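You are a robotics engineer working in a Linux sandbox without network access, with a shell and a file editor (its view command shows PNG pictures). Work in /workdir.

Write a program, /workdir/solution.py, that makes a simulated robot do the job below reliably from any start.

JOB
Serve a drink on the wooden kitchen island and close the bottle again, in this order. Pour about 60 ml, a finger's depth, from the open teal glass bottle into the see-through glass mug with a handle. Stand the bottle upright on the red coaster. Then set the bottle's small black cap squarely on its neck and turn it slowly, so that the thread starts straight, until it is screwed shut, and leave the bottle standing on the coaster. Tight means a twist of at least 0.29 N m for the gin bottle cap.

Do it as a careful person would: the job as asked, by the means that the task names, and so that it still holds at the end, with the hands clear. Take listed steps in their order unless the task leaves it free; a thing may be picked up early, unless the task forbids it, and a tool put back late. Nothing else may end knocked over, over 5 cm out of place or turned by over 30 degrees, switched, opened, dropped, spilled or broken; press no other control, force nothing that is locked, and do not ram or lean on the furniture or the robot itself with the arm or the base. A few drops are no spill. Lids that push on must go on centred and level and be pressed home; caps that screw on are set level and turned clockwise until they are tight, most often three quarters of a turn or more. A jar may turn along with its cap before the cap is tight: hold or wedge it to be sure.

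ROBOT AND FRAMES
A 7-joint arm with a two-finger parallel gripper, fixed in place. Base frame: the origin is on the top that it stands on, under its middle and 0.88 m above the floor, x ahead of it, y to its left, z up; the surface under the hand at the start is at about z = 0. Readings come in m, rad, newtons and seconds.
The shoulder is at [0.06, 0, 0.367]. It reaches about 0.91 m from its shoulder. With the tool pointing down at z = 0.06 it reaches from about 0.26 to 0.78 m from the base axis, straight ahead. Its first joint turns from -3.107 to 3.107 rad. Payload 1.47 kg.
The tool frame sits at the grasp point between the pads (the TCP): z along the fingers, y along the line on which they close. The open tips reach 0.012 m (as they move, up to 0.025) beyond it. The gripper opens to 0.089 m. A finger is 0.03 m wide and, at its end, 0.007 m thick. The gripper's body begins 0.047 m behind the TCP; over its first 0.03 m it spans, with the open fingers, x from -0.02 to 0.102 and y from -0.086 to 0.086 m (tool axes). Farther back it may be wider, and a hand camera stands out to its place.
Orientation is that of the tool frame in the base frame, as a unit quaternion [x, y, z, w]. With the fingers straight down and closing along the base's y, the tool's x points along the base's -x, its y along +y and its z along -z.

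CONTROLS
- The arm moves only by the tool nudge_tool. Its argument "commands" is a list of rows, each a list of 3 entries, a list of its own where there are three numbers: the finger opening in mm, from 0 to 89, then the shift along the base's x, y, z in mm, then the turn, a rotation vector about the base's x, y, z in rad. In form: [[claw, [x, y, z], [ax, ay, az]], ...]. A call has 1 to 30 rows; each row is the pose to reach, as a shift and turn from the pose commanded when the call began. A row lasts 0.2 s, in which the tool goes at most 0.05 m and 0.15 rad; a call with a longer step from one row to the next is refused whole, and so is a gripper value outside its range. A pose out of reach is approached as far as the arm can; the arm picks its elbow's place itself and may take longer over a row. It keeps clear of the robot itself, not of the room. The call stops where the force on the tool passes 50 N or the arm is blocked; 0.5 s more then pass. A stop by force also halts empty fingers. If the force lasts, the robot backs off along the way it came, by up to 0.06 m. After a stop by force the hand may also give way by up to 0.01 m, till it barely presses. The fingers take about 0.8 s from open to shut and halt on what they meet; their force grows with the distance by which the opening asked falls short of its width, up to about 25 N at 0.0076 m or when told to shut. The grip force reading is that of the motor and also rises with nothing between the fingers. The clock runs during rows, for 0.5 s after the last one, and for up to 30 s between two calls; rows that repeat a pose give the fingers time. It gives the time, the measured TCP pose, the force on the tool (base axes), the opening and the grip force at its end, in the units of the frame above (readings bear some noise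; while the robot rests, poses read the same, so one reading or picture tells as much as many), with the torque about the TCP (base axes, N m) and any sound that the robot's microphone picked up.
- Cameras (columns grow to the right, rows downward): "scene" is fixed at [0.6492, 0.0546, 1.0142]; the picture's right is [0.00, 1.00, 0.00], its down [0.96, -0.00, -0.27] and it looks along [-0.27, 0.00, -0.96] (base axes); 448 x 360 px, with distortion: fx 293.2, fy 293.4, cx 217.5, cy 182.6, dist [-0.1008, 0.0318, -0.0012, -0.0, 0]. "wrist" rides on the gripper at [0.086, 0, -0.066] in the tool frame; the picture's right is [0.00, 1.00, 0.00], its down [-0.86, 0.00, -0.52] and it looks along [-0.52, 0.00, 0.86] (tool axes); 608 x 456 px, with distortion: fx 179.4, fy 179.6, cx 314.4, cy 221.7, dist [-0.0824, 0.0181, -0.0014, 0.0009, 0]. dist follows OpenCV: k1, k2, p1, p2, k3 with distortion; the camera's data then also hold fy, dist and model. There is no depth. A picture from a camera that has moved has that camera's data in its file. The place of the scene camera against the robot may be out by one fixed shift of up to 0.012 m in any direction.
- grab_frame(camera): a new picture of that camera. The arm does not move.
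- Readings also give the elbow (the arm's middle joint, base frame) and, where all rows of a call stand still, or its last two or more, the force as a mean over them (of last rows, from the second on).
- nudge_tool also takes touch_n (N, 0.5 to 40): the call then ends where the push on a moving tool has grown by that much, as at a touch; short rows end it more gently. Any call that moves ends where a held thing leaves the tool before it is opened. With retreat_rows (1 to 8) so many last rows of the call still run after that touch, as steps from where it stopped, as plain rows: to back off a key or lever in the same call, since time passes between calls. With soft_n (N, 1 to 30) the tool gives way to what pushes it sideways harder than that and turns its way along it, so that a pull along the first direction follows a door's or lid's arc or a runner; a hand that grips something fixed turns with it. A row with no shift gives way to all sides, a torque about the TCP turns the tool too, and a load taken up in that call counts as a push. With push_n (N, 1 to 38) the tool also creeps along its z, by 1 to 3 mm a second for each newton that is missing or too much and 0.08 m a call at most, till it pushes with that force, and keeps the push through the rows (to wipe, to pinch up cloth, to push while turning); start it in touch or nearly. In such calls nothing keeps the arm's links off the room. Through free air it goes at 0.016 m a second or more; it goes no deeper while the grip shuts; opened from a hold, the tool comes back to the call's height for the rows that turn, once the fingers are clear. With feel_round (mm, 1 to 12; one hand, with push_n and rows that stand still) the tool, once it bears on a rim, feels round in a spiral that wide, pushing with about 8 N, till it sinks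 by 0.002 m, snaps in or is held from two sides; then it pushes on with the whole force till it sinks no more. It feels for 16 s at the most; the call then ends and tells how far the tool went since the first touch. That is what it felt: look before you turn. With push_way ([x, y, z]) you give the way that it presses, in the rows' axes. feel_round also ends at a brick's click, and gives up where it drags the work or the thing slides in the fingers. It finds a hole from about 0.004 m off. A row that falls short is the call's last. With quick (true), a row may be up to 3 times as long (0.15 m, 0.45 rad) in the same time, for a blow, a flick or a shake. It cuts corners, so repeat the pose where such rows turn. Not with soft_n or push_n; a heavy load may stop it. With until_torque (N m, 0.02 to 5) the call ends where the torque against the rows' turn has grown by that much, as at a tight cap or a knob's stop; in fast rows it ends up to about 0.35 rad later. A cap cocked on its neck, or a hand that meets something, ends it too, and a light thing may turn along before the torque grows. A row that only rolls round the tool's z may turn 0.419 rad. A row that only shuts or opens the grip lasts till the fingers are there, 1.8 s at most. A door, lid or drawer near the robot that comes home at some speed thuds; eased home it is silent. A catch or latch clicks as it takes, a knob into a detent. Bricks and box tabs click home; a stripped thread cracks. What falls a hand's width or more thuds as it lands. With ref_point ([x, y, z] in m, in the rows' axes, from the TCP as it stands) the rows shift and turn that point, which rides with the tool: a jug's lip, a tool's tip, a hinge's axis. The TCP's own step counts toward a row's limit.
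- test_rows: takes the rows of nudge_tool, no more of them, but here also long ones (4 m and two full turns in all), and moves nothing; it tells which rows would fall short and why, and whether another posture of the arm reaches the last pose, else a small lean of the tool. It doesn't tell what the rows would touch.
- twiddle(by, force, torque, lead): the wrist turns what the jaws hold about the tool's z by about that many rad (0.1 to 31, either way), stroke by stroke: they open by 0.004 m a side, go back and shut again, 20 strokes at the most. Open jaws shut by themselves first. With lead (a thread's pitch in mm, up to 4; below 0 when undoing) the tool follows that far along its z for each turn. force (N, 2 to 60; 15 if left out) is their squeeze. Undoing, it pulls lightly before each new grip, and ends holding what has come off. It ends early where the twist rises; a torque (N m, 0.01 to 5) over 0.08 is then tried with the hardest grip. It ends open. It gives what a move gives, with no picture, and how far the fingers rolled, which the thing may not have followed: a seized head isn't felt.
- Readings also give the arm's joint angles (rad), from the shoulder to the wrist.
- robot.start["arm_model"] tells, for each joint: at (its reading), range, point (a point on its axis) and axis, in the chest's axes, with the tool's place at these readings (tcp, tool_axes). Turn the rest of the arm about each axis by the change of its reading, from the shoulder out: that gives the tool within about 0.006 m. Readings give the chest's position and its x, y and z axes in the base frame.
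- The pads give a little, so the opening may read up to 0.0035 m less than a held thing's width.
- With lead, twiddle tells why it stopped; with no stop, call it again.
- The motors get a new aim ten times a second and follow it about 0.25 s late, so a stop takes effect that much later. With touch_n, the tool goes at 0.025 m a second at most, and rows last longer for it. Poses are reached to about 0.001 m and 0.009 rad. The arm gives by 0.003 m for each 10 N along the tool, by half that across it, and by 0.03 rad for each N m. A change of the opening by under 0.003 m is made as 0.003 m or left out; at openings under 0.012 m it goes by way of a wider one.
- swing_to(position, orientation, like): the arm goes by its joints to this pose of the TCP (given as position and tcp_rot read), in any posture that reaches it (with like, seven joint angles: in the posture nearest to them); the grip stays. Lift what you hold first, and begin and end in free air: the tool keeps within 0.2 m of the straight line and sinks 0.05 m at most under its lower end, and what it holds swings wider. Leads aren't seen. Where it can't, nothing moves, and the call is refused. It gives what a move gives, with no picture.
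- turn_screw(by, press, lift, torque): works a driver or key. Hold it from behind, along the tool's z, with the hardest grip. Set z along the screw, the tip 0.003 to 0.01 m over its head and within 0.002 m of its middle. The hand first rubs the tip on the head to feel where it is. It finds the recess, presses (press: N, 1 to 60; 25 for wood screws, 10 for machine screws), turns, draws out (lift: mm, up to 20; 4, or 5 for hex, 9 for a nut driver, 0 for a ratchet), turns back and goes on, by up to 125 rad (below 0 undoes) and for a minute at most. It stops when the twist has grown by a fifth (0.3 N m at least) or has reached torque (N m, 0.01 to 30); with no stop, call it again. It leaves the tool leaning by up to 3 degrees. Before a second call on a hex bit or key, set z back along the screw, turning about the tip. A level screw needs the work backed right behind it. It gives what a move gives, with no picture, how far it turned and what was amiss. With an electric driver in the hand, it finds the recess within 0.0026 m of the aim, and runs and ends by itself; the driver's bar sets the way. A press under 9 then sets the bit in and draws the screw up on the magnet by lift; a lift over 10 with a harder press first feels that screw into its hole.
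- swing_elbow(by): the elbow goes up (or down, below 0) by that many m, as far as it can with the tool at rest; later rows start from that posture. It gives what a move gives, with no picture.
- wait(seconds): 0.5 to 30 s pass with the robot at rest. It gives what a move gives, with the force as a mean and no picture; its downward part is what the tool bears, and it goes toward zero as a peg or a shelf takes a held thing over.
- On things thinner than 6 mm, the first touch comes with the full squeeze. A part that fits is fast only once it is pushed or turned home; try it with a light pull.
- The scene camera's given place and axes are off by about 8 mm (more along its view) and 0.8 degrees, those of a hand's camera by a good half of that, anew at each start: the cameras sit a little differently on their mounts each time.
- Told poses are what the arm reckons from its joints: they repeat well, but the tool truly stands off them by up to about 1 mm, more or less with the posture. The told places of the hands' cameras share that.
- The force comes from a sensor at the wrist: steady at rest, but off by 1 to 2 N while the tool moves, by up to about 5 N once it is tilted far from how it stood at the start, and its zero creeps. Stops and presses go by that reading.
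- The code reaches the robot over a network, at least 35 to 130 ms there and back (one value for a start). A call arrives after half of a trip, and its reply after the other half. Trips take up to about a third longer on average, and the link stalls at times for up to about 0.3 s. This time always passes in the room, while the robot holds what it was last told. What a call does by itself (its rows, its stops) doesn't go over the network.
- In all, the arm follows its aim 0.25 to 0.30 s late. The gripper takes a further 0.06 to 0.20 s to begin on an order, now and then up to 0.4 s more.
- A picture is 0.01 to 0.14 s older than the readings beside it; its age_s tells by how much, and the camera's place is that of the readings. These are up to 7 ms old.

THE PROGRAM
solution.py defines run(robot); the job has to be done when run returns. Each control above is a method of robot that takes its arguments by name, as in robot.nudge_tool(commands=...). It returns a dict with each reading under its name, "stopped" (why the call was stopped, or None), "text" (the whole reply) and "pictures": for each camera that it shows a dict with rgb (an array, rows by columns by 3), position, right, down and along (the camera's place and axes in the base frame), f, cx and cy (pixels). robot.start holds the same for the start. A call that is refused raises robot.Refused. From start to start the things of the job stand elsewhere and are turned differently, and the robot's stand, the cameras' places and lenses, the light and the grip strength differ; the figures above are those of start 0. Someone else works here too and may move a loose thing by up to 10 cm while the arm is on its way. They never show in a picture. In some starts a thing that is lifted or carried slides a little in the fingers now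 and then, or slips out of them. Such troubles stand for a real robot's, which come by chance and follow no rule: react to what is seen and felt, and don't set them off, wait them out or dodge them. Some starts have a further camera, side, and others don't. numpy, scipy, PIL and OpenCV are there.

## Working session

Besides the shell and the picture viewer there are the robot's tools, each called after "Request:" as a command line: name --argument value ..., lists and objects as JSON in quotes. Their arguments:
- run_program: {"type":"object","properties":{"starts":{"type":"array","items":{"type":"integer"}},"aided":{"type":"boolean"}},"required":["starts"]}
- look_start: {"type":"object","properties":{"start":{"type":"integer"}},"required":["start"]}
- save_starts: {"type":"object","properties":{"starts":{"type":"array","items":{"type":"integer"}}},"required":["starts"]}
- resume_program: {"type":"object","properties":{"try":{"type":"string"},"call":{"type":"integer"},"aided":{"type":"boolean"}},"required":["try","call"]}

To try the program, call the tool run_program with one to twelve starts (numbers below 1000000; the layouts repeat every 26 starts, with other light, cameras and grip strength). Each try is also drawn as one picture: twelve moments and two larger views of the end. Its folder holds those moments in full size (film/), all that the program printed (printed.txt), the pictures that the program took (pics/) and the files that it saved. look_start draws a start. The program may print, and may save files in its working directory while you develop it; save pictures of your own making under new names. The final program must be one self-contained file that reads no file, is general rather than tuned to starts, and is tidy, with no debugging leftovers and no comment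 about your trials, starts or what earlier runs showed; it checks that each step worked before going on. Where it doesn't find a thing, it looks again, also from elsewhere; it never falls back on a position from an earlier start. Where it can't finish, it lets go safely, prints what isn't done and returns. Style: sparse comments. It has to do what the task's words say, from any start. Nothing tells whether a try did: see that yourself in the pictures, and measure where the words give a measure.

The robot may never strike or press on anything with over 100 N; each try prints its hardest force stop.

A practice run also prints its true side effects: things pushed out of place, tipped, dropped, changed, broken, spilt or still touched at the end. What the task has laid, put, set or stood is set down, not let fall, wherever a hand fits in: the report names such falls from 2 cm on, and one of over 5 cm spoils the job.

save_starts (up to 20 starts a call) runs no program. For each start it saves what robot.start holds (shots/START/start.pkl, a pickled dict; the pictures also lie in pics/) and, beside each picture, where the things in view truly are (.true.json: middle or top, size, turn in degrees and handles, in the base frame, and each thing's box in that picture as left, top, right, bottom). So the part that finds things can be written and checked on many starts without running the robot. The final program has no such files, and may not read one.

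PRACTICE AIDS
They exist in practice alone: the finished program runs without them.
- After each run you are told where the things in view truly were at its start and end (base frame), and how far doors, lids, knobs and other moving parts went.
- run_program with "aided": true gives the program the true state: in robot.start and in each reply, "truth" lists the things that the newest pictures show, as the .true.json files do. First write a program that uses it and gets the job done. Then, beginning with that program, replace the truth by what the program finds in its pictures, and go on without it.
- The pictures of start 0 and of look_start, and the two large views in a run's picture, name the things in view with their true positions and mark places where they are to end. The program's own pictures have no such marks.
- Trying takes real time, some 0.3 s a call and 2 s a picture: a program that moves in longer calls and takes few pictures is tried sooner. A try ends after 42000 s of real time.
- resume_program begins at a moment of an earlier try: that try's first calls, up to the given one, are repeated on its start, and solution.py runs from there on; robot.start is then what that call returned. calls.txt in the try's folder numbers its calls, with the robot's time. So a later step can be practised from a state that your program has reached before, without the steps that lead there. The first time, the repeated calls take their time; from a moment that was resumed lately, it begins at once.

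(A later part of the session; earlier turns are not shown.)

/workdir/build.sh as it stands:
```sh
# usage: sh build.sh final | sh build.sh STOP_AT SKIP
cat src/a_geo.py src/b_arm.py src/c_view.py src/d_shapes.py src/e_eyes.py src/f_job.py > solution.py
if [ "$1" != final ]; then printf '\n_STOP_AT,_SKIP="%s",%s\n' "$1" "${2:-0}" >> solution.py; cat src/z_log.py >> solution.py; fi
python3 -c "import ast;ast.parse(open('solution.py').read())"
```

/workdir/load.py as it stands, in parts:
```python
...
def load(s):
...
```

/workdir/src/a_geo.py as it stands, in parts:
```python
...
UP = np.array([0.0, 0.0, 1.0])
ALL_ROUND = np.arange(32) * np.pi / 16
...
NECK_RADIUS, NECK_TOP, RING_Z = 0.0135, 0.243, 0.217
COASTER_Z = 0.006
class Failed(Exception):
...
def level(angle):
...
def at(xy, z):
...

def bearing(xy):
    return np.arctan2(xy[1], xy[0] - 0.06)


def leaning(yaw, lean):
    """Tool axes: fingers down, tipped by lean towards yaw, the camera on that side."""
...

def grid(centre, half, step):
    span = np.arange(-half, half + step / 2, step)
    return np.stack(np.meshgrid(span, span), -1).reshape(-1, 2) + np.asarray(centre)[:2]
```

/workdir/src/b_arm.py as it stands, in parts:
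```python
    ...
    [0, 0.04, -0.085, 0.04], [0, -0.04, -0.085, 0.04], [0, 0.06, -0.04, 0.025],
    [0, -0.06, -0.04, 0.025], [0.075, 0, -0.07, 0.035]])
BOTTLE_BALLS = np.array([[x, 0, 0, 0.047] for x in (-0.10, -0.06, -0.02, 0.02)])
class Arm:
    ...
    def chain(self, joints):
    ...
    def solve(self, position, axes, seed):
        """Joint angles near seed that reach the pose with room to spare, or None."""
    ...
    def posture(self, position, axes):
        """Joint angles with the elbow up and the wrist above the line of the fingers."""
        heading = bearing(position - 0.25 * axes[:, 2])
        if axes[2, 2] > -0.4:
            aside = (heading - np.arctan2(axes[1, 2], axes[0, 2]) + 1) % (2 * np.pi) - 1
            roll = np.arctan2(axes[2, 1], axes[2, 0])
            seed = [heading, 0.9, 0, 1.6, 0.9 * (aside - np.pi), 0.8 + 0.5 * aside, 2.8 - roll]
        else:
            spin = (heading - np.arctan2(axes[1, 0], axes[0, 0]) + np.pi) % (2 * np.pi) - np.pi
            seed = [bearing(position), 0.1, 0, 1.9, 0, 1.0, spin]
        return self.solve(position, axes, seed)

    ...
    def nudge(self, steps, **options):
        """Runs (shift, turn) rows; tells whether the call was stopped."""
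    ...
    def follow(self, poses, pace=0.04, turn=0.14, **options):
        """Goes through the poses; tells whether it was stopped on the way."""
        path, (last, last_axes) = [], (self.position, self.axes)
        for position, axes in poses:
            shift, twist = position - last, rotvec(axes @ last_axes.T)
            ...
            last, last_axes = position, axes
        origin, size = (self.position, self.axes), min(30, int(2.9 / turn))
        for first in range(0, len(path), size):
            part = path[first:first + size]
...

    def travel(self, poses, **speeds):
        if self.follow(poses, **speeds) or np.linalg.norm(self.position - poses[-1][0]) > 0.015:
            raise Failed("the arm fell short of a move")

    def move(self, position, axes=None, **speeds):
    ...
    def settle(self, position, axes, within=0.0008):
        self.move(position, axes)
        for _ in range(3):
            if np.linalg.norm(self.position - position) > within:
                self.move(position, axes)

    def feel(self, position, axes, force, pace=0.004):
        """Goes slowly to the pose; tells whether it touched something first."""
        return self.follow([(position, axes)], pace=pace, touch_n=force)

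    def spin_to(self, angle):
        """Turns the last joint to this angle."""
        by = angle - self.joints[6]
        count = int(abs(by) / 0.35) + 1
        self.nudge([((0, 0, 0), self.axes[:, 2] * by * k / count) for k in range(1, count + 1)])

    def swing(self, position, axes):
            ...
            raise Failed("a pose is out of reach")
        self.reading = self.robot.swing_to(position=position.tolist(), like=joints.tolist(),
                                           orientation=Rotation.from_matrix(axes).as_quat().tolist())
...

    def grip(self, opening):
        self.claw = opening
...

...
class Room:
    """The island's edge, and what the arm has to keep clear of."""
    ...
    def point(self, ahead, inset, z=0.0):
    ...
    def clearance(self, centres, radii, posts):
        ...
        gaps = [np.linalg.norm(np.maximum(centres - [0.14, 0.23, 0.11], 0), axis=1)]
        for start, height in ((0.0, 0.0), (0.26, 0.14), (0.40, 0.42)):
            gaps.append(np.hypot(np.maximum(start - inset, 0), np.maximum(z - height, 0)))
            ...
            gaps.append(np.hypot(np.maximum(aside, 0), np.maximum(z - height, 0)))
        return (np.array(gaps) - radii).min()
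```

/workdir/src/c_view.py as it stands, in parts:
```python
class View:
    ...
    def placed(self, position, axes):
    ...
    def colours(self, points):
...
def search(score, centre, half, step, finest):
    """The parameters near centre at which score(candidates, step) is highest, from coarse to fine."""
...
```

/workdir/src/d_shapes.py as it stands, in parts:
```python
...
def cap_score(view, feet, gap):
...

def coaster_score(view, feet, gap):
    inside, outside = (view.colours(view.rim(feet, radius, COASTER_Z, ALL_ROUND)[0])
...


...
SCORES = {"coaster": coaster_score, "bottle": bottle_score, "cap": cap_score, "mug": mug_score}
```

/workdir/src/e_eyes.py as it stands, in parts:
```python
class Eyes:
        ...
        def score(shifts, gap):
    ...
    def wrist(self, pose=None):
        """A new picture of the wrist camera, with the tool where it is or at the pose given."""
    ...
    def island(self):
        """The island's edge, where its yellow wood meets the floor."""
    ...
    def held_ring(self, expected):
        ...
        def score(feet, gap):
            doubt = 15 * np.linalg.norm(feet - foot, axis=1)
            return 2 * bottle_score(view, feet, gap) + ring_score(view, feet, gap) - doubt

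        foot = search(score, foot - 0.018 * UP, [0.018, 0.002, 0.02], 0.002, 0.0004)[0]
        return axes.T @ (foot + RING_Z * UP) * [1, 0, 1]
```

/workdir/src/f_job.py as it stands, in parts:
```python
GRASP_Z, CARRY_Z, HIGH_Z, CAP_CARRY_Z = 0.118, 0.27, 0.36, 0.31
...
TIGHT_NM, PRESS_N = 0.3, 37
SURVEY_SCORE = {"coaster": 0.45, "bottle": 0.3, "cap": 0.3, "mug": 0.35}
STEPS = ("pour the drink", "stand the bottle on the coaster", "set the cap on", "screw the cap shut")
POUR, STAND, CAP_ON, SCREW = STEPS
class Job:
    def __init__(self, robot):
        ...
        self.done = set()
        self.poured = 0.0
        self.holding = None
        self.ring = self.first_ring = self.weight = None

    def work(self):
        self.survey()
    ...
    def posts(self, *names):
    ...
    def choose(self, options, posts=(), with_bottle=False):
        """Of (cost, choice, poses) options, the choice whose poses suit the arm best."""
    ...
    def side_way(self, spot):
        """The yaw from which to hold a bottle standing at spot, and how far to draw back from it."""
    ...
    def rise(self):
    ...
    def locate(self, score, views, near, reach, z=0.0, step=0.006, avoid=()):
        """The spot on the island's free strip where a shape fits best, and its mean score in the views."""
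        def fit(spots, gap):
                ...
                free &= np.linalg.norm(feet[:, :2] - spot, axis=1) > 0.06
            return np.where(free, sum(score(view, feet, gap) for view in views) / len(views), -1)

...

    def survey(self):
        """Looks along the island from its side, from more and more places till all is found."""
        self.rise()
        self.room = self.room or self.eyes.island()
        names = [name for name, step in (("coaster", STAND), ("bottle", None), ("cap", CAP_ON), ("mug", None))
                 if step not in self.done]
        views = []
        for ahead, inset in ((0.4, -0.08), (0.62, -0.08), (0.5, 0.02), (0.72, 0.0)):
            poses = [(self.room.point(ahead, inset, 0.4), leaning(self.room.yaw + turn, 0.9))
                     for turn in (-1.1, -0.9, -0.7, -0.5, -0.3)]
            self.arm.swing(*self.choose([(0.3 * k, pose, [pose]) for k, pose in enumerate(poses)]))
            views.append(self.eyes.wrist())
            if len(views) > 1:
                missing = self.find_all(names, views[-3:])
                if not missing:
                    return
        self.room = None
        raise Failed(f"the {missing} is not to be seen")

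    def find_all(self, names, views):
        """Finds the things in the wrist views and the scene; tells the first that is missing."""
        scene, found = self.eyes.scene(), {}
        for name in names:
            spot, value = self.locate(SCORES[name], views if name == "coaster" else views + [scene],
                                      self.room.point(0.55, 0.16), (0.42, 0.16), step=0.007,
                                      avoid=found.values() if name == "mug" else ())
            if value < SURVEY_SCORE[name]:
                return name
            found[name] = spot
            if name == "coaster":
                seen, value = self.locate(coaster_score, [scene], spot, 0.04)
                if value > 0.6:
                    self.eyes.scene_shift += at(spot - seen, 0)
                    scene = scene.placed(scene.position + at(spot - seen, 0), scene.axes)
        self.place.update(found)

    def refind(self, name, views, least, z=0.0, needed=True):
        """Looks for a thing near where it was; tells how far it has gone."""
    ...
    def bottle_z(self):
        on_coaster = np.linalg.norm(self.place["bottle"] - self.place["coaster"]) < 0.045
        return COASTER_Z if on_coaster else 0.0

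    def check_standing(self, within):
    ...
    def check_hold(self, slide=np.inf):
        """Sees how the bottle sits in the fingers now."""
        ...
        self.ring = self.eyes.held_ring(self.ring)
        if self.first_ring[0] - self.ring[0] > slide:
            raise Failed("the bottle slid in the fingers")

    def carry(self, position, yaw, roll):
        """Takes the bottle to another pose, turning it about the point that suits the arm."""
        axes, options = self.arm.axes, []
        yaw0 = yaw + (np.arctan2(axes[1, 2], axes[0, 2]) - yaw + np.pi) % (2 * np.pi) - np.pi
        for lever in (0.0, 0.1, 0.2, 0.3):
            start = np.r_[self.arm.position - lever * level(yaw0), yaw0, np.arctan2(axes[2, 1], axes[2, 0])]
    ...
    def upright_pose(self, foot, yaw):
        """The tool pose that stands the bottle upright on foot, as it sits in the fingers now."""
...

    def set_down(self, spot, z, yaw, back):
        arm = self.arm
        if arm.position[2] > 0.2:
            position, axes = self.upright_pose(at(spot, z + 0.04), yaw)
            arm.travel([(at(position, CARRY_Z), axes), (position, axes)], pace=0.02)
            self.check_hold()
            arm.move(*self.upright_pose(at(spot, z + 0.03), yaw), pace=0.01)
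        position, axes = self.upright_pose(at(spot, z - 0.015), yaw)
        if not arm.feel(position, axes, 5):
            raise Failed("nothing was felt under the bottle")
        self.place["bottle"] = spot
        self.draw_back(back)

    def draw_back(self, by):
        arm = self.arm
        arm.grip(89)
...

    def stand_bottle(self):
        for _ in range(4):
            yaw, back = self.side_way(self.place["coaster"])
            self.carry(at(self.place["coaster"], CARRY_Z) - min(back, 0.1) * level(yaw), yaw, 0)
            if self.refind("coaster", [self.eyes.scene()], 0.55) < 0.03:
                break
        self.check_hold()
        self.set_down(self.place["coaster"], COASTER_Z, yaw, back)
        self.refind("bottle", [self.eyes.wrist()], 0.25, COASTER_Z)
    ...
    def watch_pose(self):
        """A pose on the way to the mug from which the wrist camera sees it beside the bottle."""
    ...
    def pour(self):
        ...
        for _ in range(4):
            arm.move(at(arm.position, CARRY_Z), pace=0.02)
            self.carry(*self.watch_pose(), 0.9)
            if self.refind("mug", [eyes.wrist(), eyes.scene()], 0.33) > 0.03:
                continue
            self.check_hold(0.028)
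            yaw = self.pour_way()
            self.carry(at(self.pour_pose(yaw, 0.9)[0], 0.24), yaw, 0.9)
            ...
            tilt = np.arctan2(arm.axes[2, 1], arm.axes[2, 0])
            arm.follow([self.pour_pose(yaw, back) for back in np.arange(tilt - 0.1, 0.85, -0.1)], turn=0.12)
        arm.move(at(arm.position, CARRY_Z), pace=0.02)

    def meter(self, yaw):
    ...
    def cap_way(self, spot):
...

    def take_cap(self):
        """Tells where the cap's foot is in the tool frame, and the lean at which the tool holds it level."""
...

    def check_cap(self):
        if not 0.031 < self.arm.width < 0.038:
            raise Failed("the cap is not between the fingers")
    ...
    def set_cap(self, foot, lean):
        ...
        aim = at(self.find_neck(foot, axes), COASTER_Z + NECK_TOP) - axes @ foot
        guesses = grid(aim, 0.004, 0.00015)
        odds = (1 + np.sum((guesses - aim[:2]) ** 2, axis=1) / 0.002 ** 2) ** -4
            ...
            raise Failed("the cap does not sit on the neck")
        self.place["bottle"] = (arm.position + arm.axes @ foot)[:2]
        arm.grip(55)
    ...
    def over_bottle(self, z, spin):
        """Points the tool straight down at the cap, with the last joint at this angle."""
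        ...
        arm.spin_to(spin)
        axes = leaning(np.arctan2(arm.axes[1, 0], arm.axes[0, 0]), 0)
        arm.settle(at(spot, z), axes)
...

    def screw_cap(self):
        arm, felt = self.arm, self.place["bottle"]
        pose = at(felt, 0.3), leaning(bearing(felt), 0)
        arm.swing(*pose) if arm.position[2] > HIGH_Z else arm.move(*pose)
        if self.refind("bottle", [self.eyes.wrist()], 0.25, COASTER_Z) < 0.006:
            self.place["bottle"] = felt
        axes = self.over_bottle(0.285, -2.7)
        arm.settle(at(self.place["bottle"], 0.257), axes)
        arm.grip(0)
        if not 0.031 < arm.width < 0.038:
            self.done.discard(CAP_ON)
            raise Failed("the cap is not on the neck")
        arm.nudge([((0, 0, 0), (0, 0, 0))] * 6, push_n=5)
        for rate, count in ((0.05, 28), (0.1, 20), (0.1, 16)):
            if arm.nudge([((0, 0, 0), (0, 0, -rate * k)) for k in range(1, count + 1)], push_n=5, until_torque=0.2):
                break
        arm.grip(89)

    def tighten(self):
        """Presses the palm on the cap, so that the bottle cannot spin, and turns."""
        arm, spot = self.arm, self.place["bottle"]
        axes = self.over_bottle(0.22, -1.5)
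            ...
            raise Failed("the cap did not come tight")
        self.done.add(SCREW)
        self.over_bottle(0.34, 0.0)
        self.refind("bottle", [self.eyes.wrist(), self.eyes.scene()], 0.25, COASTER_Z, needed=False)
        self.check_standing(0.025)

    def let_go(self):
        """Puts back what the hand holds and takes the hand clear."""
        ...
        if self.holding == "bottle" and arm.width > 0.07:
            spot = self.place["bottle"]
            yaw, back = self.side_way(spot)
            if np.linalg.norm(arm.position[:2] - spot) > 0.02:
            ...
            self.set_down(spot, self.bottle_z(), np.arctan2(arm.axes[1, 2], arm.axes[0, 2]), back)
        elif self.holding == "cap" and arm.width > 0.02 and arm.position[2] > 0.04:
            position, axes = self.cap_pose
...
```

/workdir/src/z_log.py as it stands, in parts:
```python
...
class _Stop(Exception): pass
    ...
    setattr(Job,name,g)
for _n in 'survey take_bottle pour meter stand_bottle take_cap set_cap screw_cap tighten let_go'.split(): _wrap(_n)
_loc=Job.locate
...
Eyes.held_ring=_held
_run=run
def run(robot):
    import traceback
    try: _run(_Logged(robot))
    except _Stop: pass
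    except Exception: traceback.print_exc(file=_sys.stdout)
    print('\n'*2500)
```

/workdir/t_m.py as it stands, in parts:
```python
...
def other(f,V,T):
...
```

View /workdir/view/m.png

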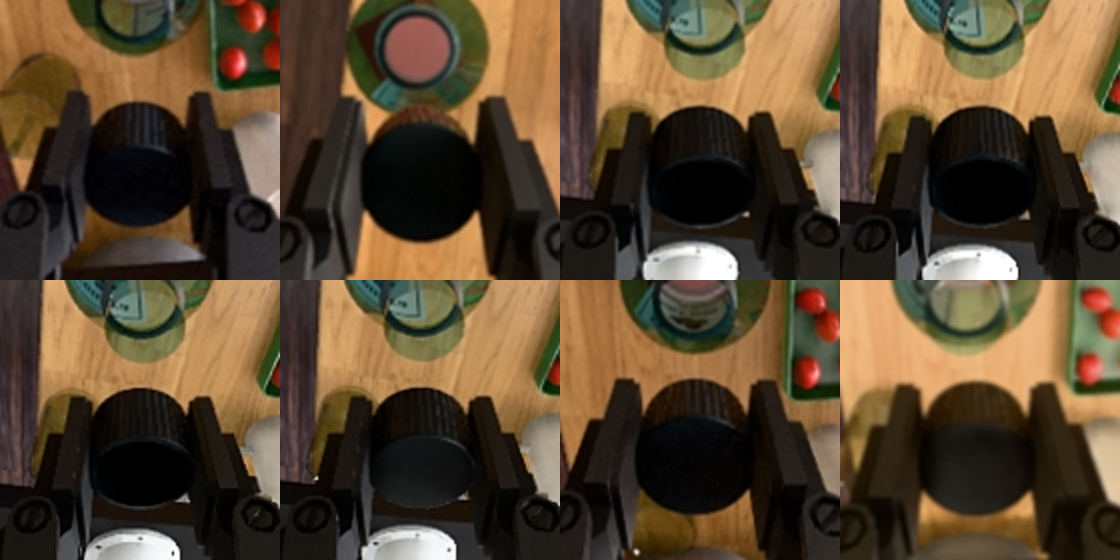

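```bash
cd /workdir && cp -r src old/src2 && python3 - <<'E'
import re
def sub(f,a,b,n=1):
    s=open(f).read(); assert s.count(a)>=1,(f,a); assert n==0 or s.count(a)==n,(f,a,s.count(a)); open(f,'w').write(s.replace(a,b))
def between(f,a,b,new):
    s=open(f).read(); i=s.index(a); j=s.index(b,i) if b else len(s); open(f,'w').write(s[:i]+new+s[j:])

# geometry
sub('src/a_geo.py','''def bearing(xy):
''','''def heading(way):
    return np.arctan2(way[1], way[0])


def wrapped(angle):
    return (angle + np.pi) % (2 * np.pi) - np.pi


def bearing(xy):
''')
# arm
f='src/b_arm.py'
between(f,'        heading = bearing(position - 0.25','        return self.solve(position, axes, seed)','''        facing = bearing(position - 0.25 * axes[:, 2])
        if axes[2, 2] > -0.4:
            aside = (facing - heading(axes[:, 2]) + 1) % (2 * np.pi) - 1
            roll = np.arctan2(axes[2, 1], axes[2, 0])
            seed = [facing, 0.9, 0, 1.6, 0.9 * (aside - np.pi), 0.8 + 0.5 * aside, 2.8 - roll]
        else:
            seed = [bearing(position), 0.1, 0, 1.9, 0, 1.0, wrapped(facing - heading(axes[:, 0]))]
''')
sub(f,'''        origin, size = (self.position''','''        path += [] if options else path[-1:]
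        origin, size = (self.position''')
sub(f,'''raise Failed("the arm fell short of a move")''','''raise Failed(self.reading["stopped"] or "the arm fell short of a move")''')
between(f,'        self.reading = self.robot.swing_to(','    def grip(','''        for _ in range(3):
            try:
                self.reading = self.robot.swing_to(position=position.tolist(), like=joints.tolist(),
                                                   orientation=Rotation.from_matrix(axes).as_quat().tolist())
                break
            except self.robot.Refused:
                self.move(*self.chain((self.joints + joints) / 2)[:2])
        if np.linalg.norm(self.position - position) > 0.015:
            raise Failed("the arm fell short of a swing")

''')
# shapes
sub('src/d_shapes.py','''def coaster_score(''','''def cap_fit(views, near, end):
    """Fits a cap with one end along end, towards the camera; tells the score, its spot and its closed end."""
    axes = np.eye(3) if end[2] else leaning(heading(end), np.pi / 2)
    views = [view.placed(view.position @ axes, axes.T @ view.axes) for view in views]
    offset = (0.012 if end[2] else 0.0175) * UP - 0.012 * end

    def feet(spots):
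        return (np.c_[spots, np.zeros(len(spots))] + offset) @ axes

    spot, value = search(lambda spots, gap: sum(cap_score(view, feet(spots), gap) for view in views),
                         near, 0.015, 0.003, 0.0005)
    view, foot = views[-1], feet(spot[None])
    front = heading(view.position - foot[0]) + np.linspace(-0.9, 0.9, 16)
    face, rim, flank = (np.median(view.colours(view.rim(foot, *circle)[0])[0], 0).mean() for circle in
                        ((0.01, 0.024, ALL_ROUND), (0.0162, 0.024, front), (0.0175, 0.012, front)))
    hollow = rim + flank - 2 * face > 1.6
    return value, spot, -end if hollow else end


def coaster_score(''')
f='src/e_eyes.py'
sub(f,'doubt = 15 * np.linalg.norm(feet - foot, axis=1)','doubt = 0.3 * np.tanh(np.linalg.norm(feet - foot, axis=1) / 0.02)')
sub(f,'foot - 0.018 * UP, [0.018, 0.002, 0.02]','foot - 0.036 * UP, [0.018, 0.002, 0.044]')

f='src/f_job.py'
sub(f,'''SURVEY_SCORE = {"coaster": 0.45, "bottle": 0.3, "cap": 0.3, "mug": 0.35}''','''SURVEY_SCORE = {"coaster": 0.5, "bottle": 0.4, "cap": 0.54, "mug": 0.42}
SURVEY_POSES = ((0.4, -0.08, -1.1), (0.62, -0.08, -1.1), (0.3, -0.08, -1.7), (0.72, 0.0, -1.1), (0.5, 0.02, -1.1))
TAKE_LEAN, LEAVE_LEAN = -0.45, 1.12''')
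sub(f,'''        self.poured = 0.0
        self.holding = None
        self.ring = self.first_ring = self.weight = None
''','''        self.poured = self.threaded = 0.0
        self.holding = self.cap_pose = None
        self.ring = self.first_ring = self.weight = None
''')
sub(f,'''and its mean score in the views."""''','''and its score in the three best views."""''')
sub(f,'''            return np.where(free, sum(score(view, feet, gap) for view in views) / len(views), -1)''',
'''            return np.where(free, np.sort([score(view, feet, gap) for view in views], 0)[-3:].mean(0), -1)''')
between(f,'    def survey(self):','    def refind(','''    def survey(self):
        """Looks along the island from its side, from more and more places till all is found."""
        self.rise()
        self.room = self.room or self.eyes.island()
        names = ["coaster"] * (not self.bottle_z()) + ["bottle"] + ["cap"] * (CAP_ON not in self.done) + ["mug"]
        views = [self.eyes.wrist()]
        for count, (ahead, inset, turn) in enumerate(SURVEY_POSES):
            poses = [(self.room.point(ahead, inset, 0.4), leaning(self.room.yaw + turn + 0.2 * k, 0.9))
                     for k in range(6)]
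            self.arm.swing(*self.choose([(0.3 * k, pose, [pose]) for k, pose in enumerate(poses)]))
            views.append(self.eyes.wrist())
            missing = self.find_all(names, views, 1.03 - 0.03 * count) if count else True
            if not missing:
                return
        raise Failed(f"the {missing} is not to be seen")

    def find_all(self, names, views, strictness):
        """Finds the things in the wrist views and the scene; tells the first that is missing."""
        scene, found = self.eyes.scene(), {}
        for name in names:
            spot, value = self.locate(SCORES[name], views if name == "coaster" else views + [scene],
                                      self.room.point(0.55, 0.16), (0.42, 0.16), step=0.007,
                                      avoid=found.values() if name == "mug" else ())
            if value < strictness * SURVEY_SCORE[name]:
                return name
            found[name] = spot
            if name == "coaster":
                seen, value = self.locate(coaster_score, [scene], spot, 0.054)
                if value > 0.6:
                    self.eyes.scene_shift += at(spot - seen, 0)
                    scene = scene.placed(scene.position + at(spot - seen, 0), scene.axes)
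        self.place.update(found)

''')
sub(f,'''        on_coaster = np.linalg.norm(self.place["bottle"] - self.place["coaster"]) < 0.045
''','''        on_coaster = self.place and np.linalg.norm(self.place["bottle"] - self.place["coaster"]) < 0.045
''')
sub(f,'''        if self.first_ring[0] - self.ring[0] > slide:
            raise Failed("the bottle slid in the fingers")
''','''        if self.slid() > slide:
            raise Failed("the bottle slid in the fingers")

    def slid(self):
        return self.first_ring[0] - self.ring[0]

    def lift(self):
        self.arm.move(at(self.arm.position, CARRY_Z + self.slid()), pace=0.02)
''')
sub(f,'''        yaw0 = yaw + (np.arctan2(axes[1, 2], axes[0, 2]) - yaw + np.pi) % (2 * np.pi) - np.pi
''','''        yaw0 = yaw + wrapped(heading(axes[:, 2]) - yaw)
''')
between(f,'    def set_down(','    def draw_back(','''    def set_down(self, spot, z, yaw, back):
        arm = self.arm
        self.check_hold()
        position, axes = self.upright_pose(at(spot, z + 0.04), yaw)
        if arm.position[2] > position[2] + 0.01:
            arm.travel([(at(position, arm.position[2]), axes), (position, axes)], pace=0.02)
            self.check_hold()
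            arm.move(*self.upright_pose(at(spot, z + 0.03), yaw), pace=0.01)
        position, axes = self.upright_pose(at(spot, z - 0.015), yaw)
        if not arm.feel(position, axes, 5):
            raise Failed("nothing was felt under the bottle")
        self.place["bottle"] = spot
        self.draw_back(back)

''')
sub(f,'''            self.carry(at(self.place["coaster"], CARRY_Z) - min(back, 0.1) * level(yaw), yaw, 0)
''','''            self.carry(at(self.place["coaster"], CARRY_Z + self.slid()) - min(back, 0.1) * level(yaw), yaw, 0)
''')
sub(f,'''        self.check_hold()
        self.set_down(self.place["coaster"]''','''        self.set_down(self.place["coaster"]''')
sub(f,'''    def stand_bottle(self):
        for _ in range(4):
''','''    def stand_bottle(self):
        self.check_hold()
        self.lift()
        for _ in range(4):
''')
sub(f,'''            arm.move(at(arm.position, CARRY_Z), pace=0.02)
            self.carry(*self.watch_pose(), 0.9)
            if self.refind("mug", [eyes.wrist(), eyes.scene()], 0.33) > 0.03:
                continue
            self.check_hold(0.028)
''','''            self.lift()
            self.check_hold(0.02)
            self.carry(*self.watch_pose(), 0.9)
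            self.check_hold(0.028)
            if self.refind("mug", [eyes.wrist(), eyes.scene()], 0.33) > 0.03:
                continue
''')
sub(f,''', turn=0.12)
        arm.move(at(arm.position, CARRY_Z), pace=0.02)
''',''', turn=0.12)
''')
between(f,'    def take_cap(self):','    def check_cap(','''    def cap_end(self, views, lines):
        """The way that the cap's closed end points, along the line that fits best."""
        sight = views[-1].position - at(self.place["cap"], 0)
        fits = [cap_fit(views, self.place["cap"], line * np.copysign(1, line @ sight)) for line in lines]
        _, self.place["cap"], end = max(fits, key=lambda fit: fit[0])
        return end

    def come_over_cap(self, axes):
        self.rise()
        self.arm.swing(at(self.place["cap"], HIGH_Z) - 0.06 * level(bearing(self.place["cap"])), axes)
        self.arm.move(at(self.place["cap"], CAP_CARRY_Z), axes)

    def turning_way(self, end):
        """The yaw at which to take the cap for a quarter turn, and the spot and yaw at which to leave it."""
        spot, options = self.place["cap"], []
        takes = [(0, yaw) for yaw in ALL_ROUND[::2]] if end[2] else [(0, heading(end)), (4, heading(-end))]
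        for cost, yaw in takes:
            aside = wrapped(yaw - bearing(spot))
            for shift in (0.0, 0.4, 0.8):
                to = spot + shift * (self.room.point(0.6, 0.13)[:2] - spot)
                for share in (1.0, 0.7, 0.4, 0.1):
                    last = yaw - (1 - share) * aside
                    poses = [tip_pose(to, 0.016, last, LEAVE_LEAN), tip_pose(spot, 0.009, yaw, TAKE_LEAN),
                             tip_pose(spot, 0.29, yaw, TAKE_LEAN), tip_pose(to, 0.2, last, LEAVE_LEAN),
                             tip_pose((spot + to) / 2, 0.03, (yaw + last) / 2, 0.3)]
                    poses += [tip_pose(to, 0.009, last, TAKE_LEAN)] if end[2] else []
                    options.append((cost + shift + 0.3 * abs(yaw - last), (yaw, to, last), poses))
        return self.choose(options, self.posts("mug", "bottle"))

    def turn_cap(self, end):
        """A quarter turn: takes the cap with the fingers tipped one way, and leaves it with them tipped the other."""
        arm = self.arm
        for _ in range(2):
            yaw, to, last = self.turning_way(end)
            self.come_over_cap(leaning(yaw, TAKE_LEAN))
            arm.settle(*tip_pose(self.place["cap"], 0.04, yaw, TAKE_LEAN), 0.002)
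            if end[2] or self.cap_end([self.eyes.wrist()], [end]) @ end > 0:
                break
            end = -end
        spot = self.place["cap"] + (-0.001 if end[2] else 0.0045) * level(yaw)[:2]
        if arm.feel(*tip_pose(spot, 0.009, yaw, TAKE_LEAN), 4):
            raise Failed("the fingers did not get round the cap")
        arm.grip(0)
        self.check_cap(0.042)
        steps = np.linspace([*spot, yaw, TAKE_LEAN], [*to, last, LEAVE_LEAN], 6)
        arm.travel([tip_pose(step[:2], 0.035, *step[2:]) for step in steps], pace=0.01, turn=0.08)
        arm.feel(*tip_pose(to, 0.01, last, LEAVE_LEAN), 3, 0.003)
        self.place["cap"] = to
        arm.grip(89)

    def take_cap(self):
        """Tells where the cap's foot is in the tool frame, and the lean at which the tool holds it level."""
        arm, eyes = self.arm, self.eyes
        for _ in range(8):
            yaw, lean = self.cap_way(self.place["cap"])
            axes = leaning(yaw, lean)
            self.come_over_cap(axes)
            far = eyes.wrist()
            if self.refind("cap", [far], 0.42) > 0.02:
                continue
            arm.move(at(self.place["cap"], 0.09), axes, pace=0.03)
            near = eyes.wrist()
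            if self.refind("cap", [near], 0.35) > 0.02:
                continue
            end = self.cap_end([far, near], [UP, *level(ALL_ROUND / 2)])
            if end[2] > 0:
                break
            self.turn_cap(end)
        else:
            raise Failed("the cap does not stand ready")
        arm.settle(at(self.place["cap"], 0.055), axes, 0.0015)
        if arm.feel(at(self.place["cap"], 0.026 + 0.008 * lean), axes, 4):
            raise Failed("the fingers did not get round the cap")
        self.place["cap"] = self.locate(cap_score, [eyes.wrist()], self.place["cap"], 0.012, step=0.002)[0]
        foot = axes.T @ (at(self.place["cap"], 0) - arm.position) * [1, 0, 1]
        arm.grip(0)
        self.holding = "cap"
        self.cap_pose = arm.position, axes
        self.check_cap()
        arm.move(arm.position + 0.02 * UP, axes, pace=0.005)
        arm.move(at(arm.position, CAP_CARRY_Z), axes, pace=0.03)
        self.check_cap()
        return foot, lean

''')
sub(f,'''    def check_cap(self):
        if not 0.031 < self.arm.width < 0.038:''','''    def check_cap(self, widest=0.037):
        if not 0.031 < self.arm.width < widest:''')
between(f,'        guesses = grid(aim','        self.place["bottle"] = (arm.position','''        guesses, rim = grid(aim, 0.005, 0.00015), aim[2]
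        odds = (1 + np.sum((guesses - aim[:2]) ** 2, axis=1) / 0.002 ** 2) ** -4
        for _ in range(25):
            arm.move(at(guesses[odds.argmax()], aim[2] + 0.012), axes, pace=0.015)
            if not any(arm.feel(at(arm.position, aim[2] - depth), axes, force, 0.002)
                       for depth, force in ((0.008, 2), (0.034, 3))):
                raise Failed("the neck was not felt")
            if arm.position[2] < rim - 0.012:
                break
            rim = max(rim, arm.position[2])
            odds *= 1 - 0.9 * np.exp(-(np.linalg.norm(guesses - arm.position[:2], axis=1) / 0.0006) ** 4)
            arm.move(at(arm.position, aim[2] + 0.012), axes, pace=0.006)
        else:
            raise Failed("the cap did not go over the neck")
''')
sub(f,'''        self.holding = None
        self.done.add(CAP_ON)
        arm.move(arm.position + 0.04 * UP, axes, pace=0.015)
''','''        self.holding, self.threaded = None, 0.0
        self.done.add(CAP_ON)
        arm.move(at(arm.position, CAP_CARRY_Z), axes, pace=0.015)

    def find_top(self):
        """Finds the capped bottle from above; a place that agrees with the picture stays as it was felt."""
        arm, felt = self.arm, self.place["bottle"]
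        for _ in range(4):
            yaw = bearing(self.place["bottle"])
            position, axes = at(self.place["bottle"], 0.32) - 0.05 * level(yaw), leaning(yaw, 0)
            if np.linalg.norm(arm.position - position) > 0.15:
                arm.swing(at(position, HIGH_Z), axes)
            arm.move(position, axes)
            view = [self.eyes.wrist()]
            if self.refind("bottle", view, 0.3, COASTER_Z) < 0.012:
                seen = self.locate(cap_score, view, self.place["bottle"], 0.008, COASTER_Z + NECK_TOP - 0.018, 0.002)[0]
                self.place["bottle"] = felt if np.linalg.norm(seen - felt) < 0.003 else seen
                return self.check_standing(0.025)
        raise Failed("the bottle does not stay in its place")
''')
sub(f,'''leaning(np.arctan2(arm.axes[1, 0], arm.axes[0, 0]), 0)''','''leaning(heading(arm.axes[:, 0]), 0)''')
between(f,'    def screw_cap(self):','    def tighten(','''    def screw_cap(self):
        arm = self.arm
        self.find_top()
        arm.move(at(self.place["bottle"], 0.3))
        axes = self.over_bottle(0.285, -2.7)
        arm.settle(at(self.place["bottle"], 0.257), axes)
        arm.grip(0)
        if 0.02 < arm.width < 0.031:
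            self.done.discard(CAP_ON)
        self.check_cap()
        arm.nudge([((0, 0, 0), (0, 0, 0))] * 6, push_n=5)
        height, spin = arm.position[2], arm.joints[6]
        stuck = any(arm.nudge([((0, 0, 0), (0, 0, -rate * k)) for k in range(1, count + 1)], push_n=5, until_torque=0.2)
                    for rate, count in ((0.05, 28), (0.1, 20), (0.1, 16)))
        if stuck and self.threaded + height - arm.position[2] < 0.0012:
            arm.spin_to(max(spin - 0.3, -3), 0.1)
            raise Failed("the thread did not start straight")
        self.threaded += height - arm.position[2]
        arm.grip(89)

''')
sub('src/b_arm.py','''    def spin_to(self, angle):''','''    def spin_to(self, angle, rate=0.35):''')
sub('src/b_arm.py','''count = int(abs(by) / 0.35) + 1''','''count = min(30, int(abs(by) / rate) + 1)''')
sub(f,'''        self.done.add(SCREW)
        self.over_bottle(0.34, 0.0)
        self.refind("bottle", [self.eyes.wrist(), self.eyes.scene()], 0.25, COASTER_Z, needed=False)
        self.check_standing(0.025)
''','''        self.done.add(SCREW)
        self.over_bottle(0.32, 0.0)
        self.find_top()
''')
between(f,'            spot = self.place["bottle"]\n            yaw, back = self.side_way(spot)','        elif self.holding == "cap"','''            self.place["bottle"] = spot = min((self.place[name] for name in ("bottle", "coaster")),
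                                              key=lambda xy: np.linalg.norm(xy - arm.position[:2]))
            yaw, back = self.side_way(spot)
            if np.linalg.norm(arm.position[:2] - spot) > 0.02 or arm.axes[2, 0] < 0.97:
                self.lift()
                self.carry(at(spot, CARRY_Z + self.slid()), yaw, 0)
            self.set_down(spot, self.bottle_z(), heading(arm.axes[:, 2]), back)
''')
between(f,'def run(robot):',None,'''def run(robot):
    job, troubles = Job(robot), []
    while len(troubles) < 16:
        try:
            job.work()
            return
        except (Failed, robot.Refused) as trouble:
            print("Trouble:", trouble)
            troubles.append(str(trouble))
        try:
            job.let_go()
        except (Failed, robot.Refused) as trouble:
            print("Trouble in letting go:", trouble)
        if troubles.count(troubles[-1]) > 3 and "left the tool" not in troubles[-1]:
            break
    print("Not done:", "; ".join(step for step in STEPS if step not in job.done))
''')
sub('src/a_geo.py','''def grid(centre''','''def tip_pose(spot, z, yaw, lean):
    """The tool pose that has the tips of the fingers, shut on the cap, at this spot and height."""
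    axes = leaning(yaw, lean)
    return at(spot, z) - 0.023 * axes[:, 2], axes


def grid(centre''')

f='src/z_log.py'
sub(f,"take_cap set_cap","take_cap turn_cap set_cap")
sub(f,'''_run=run
''','''_ce=Job.cap_end
def _cap_end(s,views,lines):
    if len(lines)>1:
        sight=views[-1].position-at(s.place['cap'],0); v=[cap_fit(views,s.place['cap'],l*np.copysign(1,l@sight))[0]/len(views) for l in lines]
        print('  > up %.2f lying %.2f'%(v[0],max(v[1:])))
    e=_ce(s,views,lines); K=s.arm.robot.T.get('gin bottle cap'); print('  > end',np.round(e,2),np.round(s.place['cap'],4),K and (K['centre'],K['yaw'],K['tilt'])); return e
Job.cap_end=_cap_end
_run=run
''')
E
sh build.sh none 1; cat > t_turn.py <<'E'
for f in 'a_geo b_arm c_view d_shapes e_eyes f_job'.split(): exec(open('src/%s.py'%f).read())
from load import load
import time
np.set_printoptions(precision=2,suppress=True,linewidth=200)
class Rb: pass
d,T=load(0); r=Rb(); r.start=d; job=Job(r); job.room=Room(0.0,0.13)
job.place=dict(bottle=np.array([0.45,-0.03]),mug=np.array([0.26,0.04]))
print('survey',[job.choose([(0.3*k,k,[(job.room.point(a,i,0.4),leaning(t+0.2*k,0.9))]) for k in range(6)]) for a,i,t in SURVEY_POSES])
for spot in ([0.55,0.0],[0.62,0.05],[0.7,0.03],[0.76,-0.05],[0.8,0.03],[0.85,0.0],[0.35,0.08]):
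    job.place['cap']=np.array(spot); out=''; t=time.time()
    try: out+='way %s'%np.array(job.cap_way(spot))
    except Failed: out+='noway'
    for end in [-UP,*level(np.arange(8)*np.pi/4)]:
        try:
            y,to,l=job.turning_way(end); out+=' | %s%.1f %d %.1f'%('' if end[2] or level(y)@end>0 else 'X',wrapped(y),100*np.linalg.norm(to-spot),wrapped(l))
        except Failed: out+=' | none'
    print(spot,out,'%.1fs'%(time.time()-t))
E
python3 t_turn.py
```

```text
survey [0, 0, 0, 0, 0]
[0.55, 0.0] way [-1.75  0.35] | none | none | none | none | none | none | none | none | none 1.1s
[0.62, 0.05] way [0.09 0.  ] | -1.6 0 -1.6 | none | none | X-1.6 0 -1.6 | X-0.8 0 -0.8 | none | none | -1.6 0 -1.6 | -0.8 0 -0.8 1.0s
[0.7, 0.03] way [0.05 0.  ] | -1.6 0 -1.1 | none | X-2.4 0 -0.9 | X-1.6 0 -1.1 | none | none | -2.4 0 -0.9 | -1.6 0 -1.1 | none 1.1s
[0.76, -0.05] way [-0.57  0.2 ] | none | X-3.1 13 -1.3 | none | none | none | -3.1 13 -1.3 | none | none | none 1.6s
[0.8, 0.03] way [0.04 0.35] | -2.7 16 -1.1 | none | X-2.4 16 -1.6 | none | none | none | -2.4 16 -1.6 | none | none 1.6s
[0.85, 0.0] way [0.  0.5] | none | none | none | none | none | none | none | none | none 1.9s
[0.35, 0.08] way [0.27 0.  ] | none | none | none | none | none | none | none | none | none 1.1s
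```

```bash
cd /workdir && cat > ed.py <<'E'
def sub(f,a,b,n=1):
    s=open(f).read(); assert s.count(a)>=1,(f,a); assert n==0 or s.count(a)==n,(f,a,s.count(a)); open(f,'w').write(s.replace(a,b))
def between(f,a,b,new):
    s=open(f).read(); i=s.index(a); j=s.index(b,i) if b else len(s); open(f,'w').write(s[:i]+new+s[j:])
E
python3 - <<'E'
from ed import *
between('src/a_geo.py','def tip_pose(','def grid(','''def tip_pose(x, y, yaw, lean, up=0.0):
    """The tool pose in which the fingers, shut on the cap, end just over this spot of the top, or higher by up."""
    axes = leaning(yaw, lean)
    return np.array([x, y, 0.0025 + 0.015 * abs(np.sin(lean)) + up]) - 0.023 * axes[:, 2], axes


''')
f='src/b_arm.py'
sub(f,'''[0, -0.06, -0.04, 0.025], [0.075, 0, -0.07, 0.035]])''','''[0, -0.06, -0.04, 0.025], [0, 0.045, -0.005, 0.017], [0, -0.045, -0.005, 0.017], [0.075, 0, -0.07, 0.035]])''')
sub(f,'''        for start, height in ((0.0, 0.0), (0.26, 0.14), (0.40, 0.42)):''','''        for start, height in ((0.26, 0.14), (0.40, 0.42)):''')
sub(f,'''        return (np.array(gaps) - radii).min()''','''        over_top = np.hypot(np.minimum(inset, 0), np.maximum(z, 0)) - radii
        return min((np.array(gaps) - radii).min(), 3 * over_top.min())''')
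f='src/f_job.py'
between(f,'    def turning_way(','    def take_cap(','''    def turning_spot(self):
        """A spot near the cap, and a yaw, with room for a quarter turn."""
        spot, room = self.place["cap"], self.room
        spots = [spot] + [room.point(ahead, inset)[:2] for ahead in np.arange(0.35, 0.7, 0.04) for inset in (0.07, 0.13)]
        options = [(10 * np.linalg.norm(to - spot) + abs(turn + 1.3), (to, room.yaw + turn),
                    [tip_pose(*to, room.yaw + turn, lean, up) for up in (0, 0.28) for lean in (LEAVE_LEAN, TAKE_LEAN)])
                   for to in spots for turn in (-1.3, -1.7, -0.9)]
        return self.choose(options, self.posts("mug", "bottle"))

    def turning_way(self, end):
        """Steps (x, y, yaw, lean) that give the cap a quarter turn, or else take it to where they can."""
        spot, (to, yaw), options = self.place["cap"], self.turning_spot(), []
        for turn in ALL_ROUND[::2 if end[2] else 8]:
            yaws = np.array([yaw + turn, yaw] if end[2] else [heading(end) + turn, yaw + turn])
            yaws = bearing(spot) + wrapped(yaws - bearing(spot))
            for leans in [(0, 0), (0.4, 0.4), (0.8, 0.8)] + [(TAKE_LEAN, LEAVE_LEAN)] * bool(end[2] or not turn):
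                steps = np.linspace([*spot, yaws[0], leans[0]], [*to, yaws[1], leans[1]], 6)
                poses = [tip_pose(*steps[0], up) for up in (0, 0.28)] + [tip_pose(*step, 0.02) for step in steps]
                options.append((3 * leans[0] + 0.3 * np.ptp(yaws), steps, poses))
        return self.choose(options, self.posts("mug", "bottle"))

    def turn_cap(self, end):
        """Brings a cap that lies or is upside down one step nearer to standing."""
        arm = self.arm
        for _ in range(2):
            steps = self.turning_way(end)
            yaw, lean = steps[0, 2:]
            self.come_over_cap(leaning(yaw, lean))
            arm.settle(*tip_pose(*steps[0], 0.035), 0.002)
            if abs(end @ level(yaw)) < 0.5 or self.cap_end([self.eyes.wrist()], [end]) @ end > 0:
                break
            end = -end
        steps[0, :2] = self.place["cap"] + (0.0045 if lean < 0 and not end[2] else 0) * level(yaw)[:2]
        if arm.feel(*tip_pose(*steps[0]), 4):
            raise Failed("the fingers did not get round the cap")
        arm.grip(0)
        self.check_cap(0.02, 0.042)
        arm.travel([tip_pose(*step, 0.02) for step in steps], pace=0.012, turn=0.1)
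        arm.feel(*tip_pose(*steps[-1], -0.006), 3, 0.003)
        self.place["cap"] = steps[-1, :2]
        arm.grip(89)

''')
sub(f,'''    def check_cap(self, widest=0.037):
        if not 0.031 < self.arm.width < widest:''','''    def check_cap(self, least=0.031, most=0.037):
        if not least < self.arm.width < most:''')
sub('t_turn.py','''y,to,l=job.turning_way(end); out+=' | %s%.1f %d %.1f'%('' if end[2] or level(y)@end>0 else 'X',wrapped(y),100*np.linalg.norm(to-spot),wrapped(l))''','''s=job.turning_way(end); out+=' | %s %.1f %d %.1f'%('Q' if s[0,3]<0 else 'm%.1f'%s[0,3],s[0,2],100*np.linalg.norm(s[-1,:2]-spot),s[-1,2])''')
E
python3 t_turn.py
```

```text
survey [0, 0, 0, 0, 0]
[0.55, 0.0] way [-1.75  0.35] | Q -0.9 9 -1.3 | m0.4 -1.6 9 -2.9 | none | none | none | m0.4 -3.1 9 -1.3 | m0.8 -2.4 9 -1.3 | m0.4 -1.6 9 -1.3 | Q -0.8 9 -1.3 1.2s
[0.62, 0.05] way [0.09 0.  ] | Q -1.3 0 -1.3 | m0.0 1.6 0 0.3 | m0.0 2.4 0 0.3 | m0.0 1.6 0 -1.3 | m0.0 -2.4 0 0.3 | m0.0 -1.6 0 0.3 | m0.0 -2.4 0 -1.3 | Q -1.6 0 -1.3 | Q -0.8 0 -1.3 0.4s
[0.7, 0.03] way [0.05 0.  ] | Q -1.3 0 -1.3 | m0.0 -0.0 0 -1.3 | m0.0 2.4 0 0.3 | m0.0 1.6 0 -1.3 | m0.0 -2.4 0 0.3 | m0.0 -1.6 0 0.3 | m0.0 -2.4 0 -1.3 | Q -1.6 0 -1.3 | m0.0 -0.8 0 -1.3 0.7s
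[0.76, -0.05] way [-0.57  0.2 ] | m0.4 -0.9 14 -1.3 | m0.4 -0.0 14 -1.3 | none | none | m0.4 -0.8 14 1.8 | m0.4 -0.0 14 1.8 | m0.4 -0.8 14 0.3 | m0.4 -0.0 14 0.3 | m0.4 -0.8 14 -1.3 1.7s
[0.8, 0.03] way [0.04 0.35] | Q -2.1 13 -1.3 | m0.4 -0.0 13 -1.3 | m0.4 0.8 13 -1.3 | none | m0.4 -0.8 13 1.8 | m0.4 -0.0 13 1.8 | m0.4 0.8 13 1.8 | m0.4 -0.0 13 0.3 | m0.4 -0.8 13 -1.3 1.2s
[0.85, 0.0] way [0.  0.5] | m0.4 -0.1 18 -1.3 | m0.4 0.0 18 -1.3 | none | none | none | m0.4 0.0 18 1.8 | none | m0.4 0.0 18 0.3 | m0.8 -0.8 18 -1.3 1.6s
[0.35, 0.08] way [0.27 0.  ] | Q -0.1 28 -1.3 | Q -0.0 28 -1.3 | none | none | none | none | m0.0 0.8 28 1.8 | m0.8 -1.6 28 -1.3 | m0.4 -2.4 28 -2.9 1.5s
```

```bash
cd /workdir && python3 - <<'E'
from ed import *
f='src/f_job.py'
between(f,'        for turn in ALL_ROUND[::2 if end[2]','        return self.choose(options, self.posts("mug", "bottle"))\n\n    def turn_cap','''        for turn in ALL_ROUND[::2 if end[2] else 8]:
            take = (yaw if end[2] else heading(end)) + turn
            ways = [(3 * lean + cost, leave, lean, lean) for lean in (0, 0.4, 0.8)
                    for cost, leave in ((0, yaw if end[2] else yaw + turn), (4, take))]
            for cost, leave, first, last in ways + [(-1.5, yaw, TAKE_LEAN, LEAVE_LEAN)] * bool(end[2] or not turn):
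                yaws = bearing(spot) + wrapped(np.array([take, leave]) - bearing(spot))
                steps = np.linspace([*spot, yaws[0], first], [*to, yaws[1], last], 6)
                poses = [tip_pose(*steps[0], up) for up in (0, 0.28)] + [tip_pose(*step, 0.025) for step in steps]
                options.append((cost + 0.3 * np.ptp(yaws), steps, poses))
''')
sub(f,'arm.travel([tip_pose(*step, 0.02) for','arm.travel([tip_pose(*step, 0.025) for')
sub('src/z_log.py','''_run=run
''','''def _flip(s):
    s.survey()
    if not getattr(s,'flipped',0):
        s.flipped=1; rng=np.random.default_rng(int(s.arm.robot.start['pictures']['scene']['rgb'].sum())); kind=rng.integers(3); print('KIND',kind)
        Job.cap_end=lambda s,v,l:l[0]
        for _ in range(3):
            s.come_over_cap(leaning(*s.cap_way(s.place['cap']))); s.refind('cap',[s.eyes.wrist()],0.42)
            st=s.turning_way(-UP); s.turn_cap(-UP)
            if st[0,3]<0: break
        if kind==0: s.turn_cap(level(st[-1,2]))
        if kind==1: s.turn_cap(level(st[-1,2]+rng.uniform(-1,1)*0+np.pi)); 
        if kind==2:
            to=s.place['cap']; a=s.arm; y=st[-1,2]; s.come_over_cap(leaning(y,0)); a.move(*tip_pose(*to,y,0,0.03)); a.feel(*tip_pose(*(to-0.003*level(y)[:2]),y,0),4); a.grip(0)
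            y2=y+rng.uniform(0.4,2.9); a.travel([tip_pose(*to,k,0,0.02) for k in np.linspace(y,y2,5)]); a.feel(*tip_pose(*to,y2,0,-0.005),3); a.grip(89)
        Job.cap_end=_cap_end; print('NOW FIX')
    s.take_cap(); s.arm.robot.grab_frame(camera='wrist'); print('HELD',s.arm.robot.T.get('gin bottle cap')); s.let_go(); raise _Stop()
if _STOP_AT=='flip': Job.work=_flip
_run=run
''')
E
python3 t_turn.py; sh build.sh flip 1
```

```text
survey [0, 0, 0, 0, 0]
[0.55, 0.0] way [-1.75  0.35] | Q -0.9 9 -1.3 | m0.4 -1.6 9 -2.9 | m0.4 2.4 9 2.4 | m0.4 -1.6 9 -1.6 | m0.4 2.4 9 2.4 | m0.4 -3.1 9 -1.3 | m0.8 -2.4 9 -1.3 | m0.4 -1.6 9 -1.3 | Q -0.8 9 -1.3 1.4s
[0.62, 0.05] way [0.09 0.  ] | Q -1.3 0 -1.3 | m0.0 1.6 0 0.3 | m0.0 2.4 0 0.3 | m0.0 1.6 0 -1.3 | m0.0 -2.4 0 0.3 | m0.0 -1.6 0 0.3 | m0.0 -2.4 0 -1.3 | Q -1.6 0 -1.3 | Q -0.8 0 -1.3 0.5s
[0.7, 0.03] way [0.05 0.  ] | Q -1.3 0 -1.3 | m0.0 -0.0 0 -1.3 | m0.0 2.4 0 0.3 | m0.0 1.6 0 -1.3 | m0.0 -2.4 0 0.3 | m0.0 -1.6 0 0.3 | m0.0 -2.4 0 -1.3 | Q -1.6 0 -1.3 | m0.0 -0.8 0 -1.3 0.8s
[0.76, -0.05] way [-0.57  0.2 ] | m0.4 -0.9 14 -1.3 | m0.4 -0.0 14 -1.3 | m0.4 -0.8 14 -0.8 | m0.4 -0.0 14 -0.0 | m0.4 -0.8 14 1.8 | m0.4 -0.0 14 1.8 | m0.4 -0.8 14 0.3 | m0.4 -0.0 14 0.3 | m0.4 -0.8 14 -1.3 1.8s
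[0.8, 0.03] way [0.04 0.35] | Q -2.1 13 -1.3 | m0.4 -0.0 13 -1.3 | m0.4 0.8 13 -1.3 | m0.4 -0.0 13 -0.0 | m0.4 -0.8 13 1.8 | m0.4 -0.0 13 1.8 | m0.4 0.8 13 1.8 | m0.4 -0.0 13 0.3 | m0.4 -0.8 13 -1.3 1.3s
[0.85, 0.0] way [0.  0.5] | m0.4 -0.1 18 -1.3 | m0.4 0.0 18 -1.3 | m0.8 -0.8 18 -0.8 | m0.4 0.0 18 0.0 | m0.8 -0.8 18 -0.8 | m0.4 0.0 18 1.8 | m0.8 -0.8 18 -0.8 | m0.4 0.0 18 0.3 | m0.8 -0.8 18 -1.3 2.1s
[0.35, 0.08] way [0.27 0.  ] | Q -0.1 28 -1.3 | Q -0.0 28 -1.3 | m0.0 0.8 28 0.8 | m0.8 -1.6 28 -1.6 | m0.0 0.8 28 0.8 | m0.8 -1.6 28 -1.6 | m0.0 0.8 28 1.8 | m0.8 -1.6 28 -1.3 | m0.4 -2.4 28 -2.9 1.6s
```

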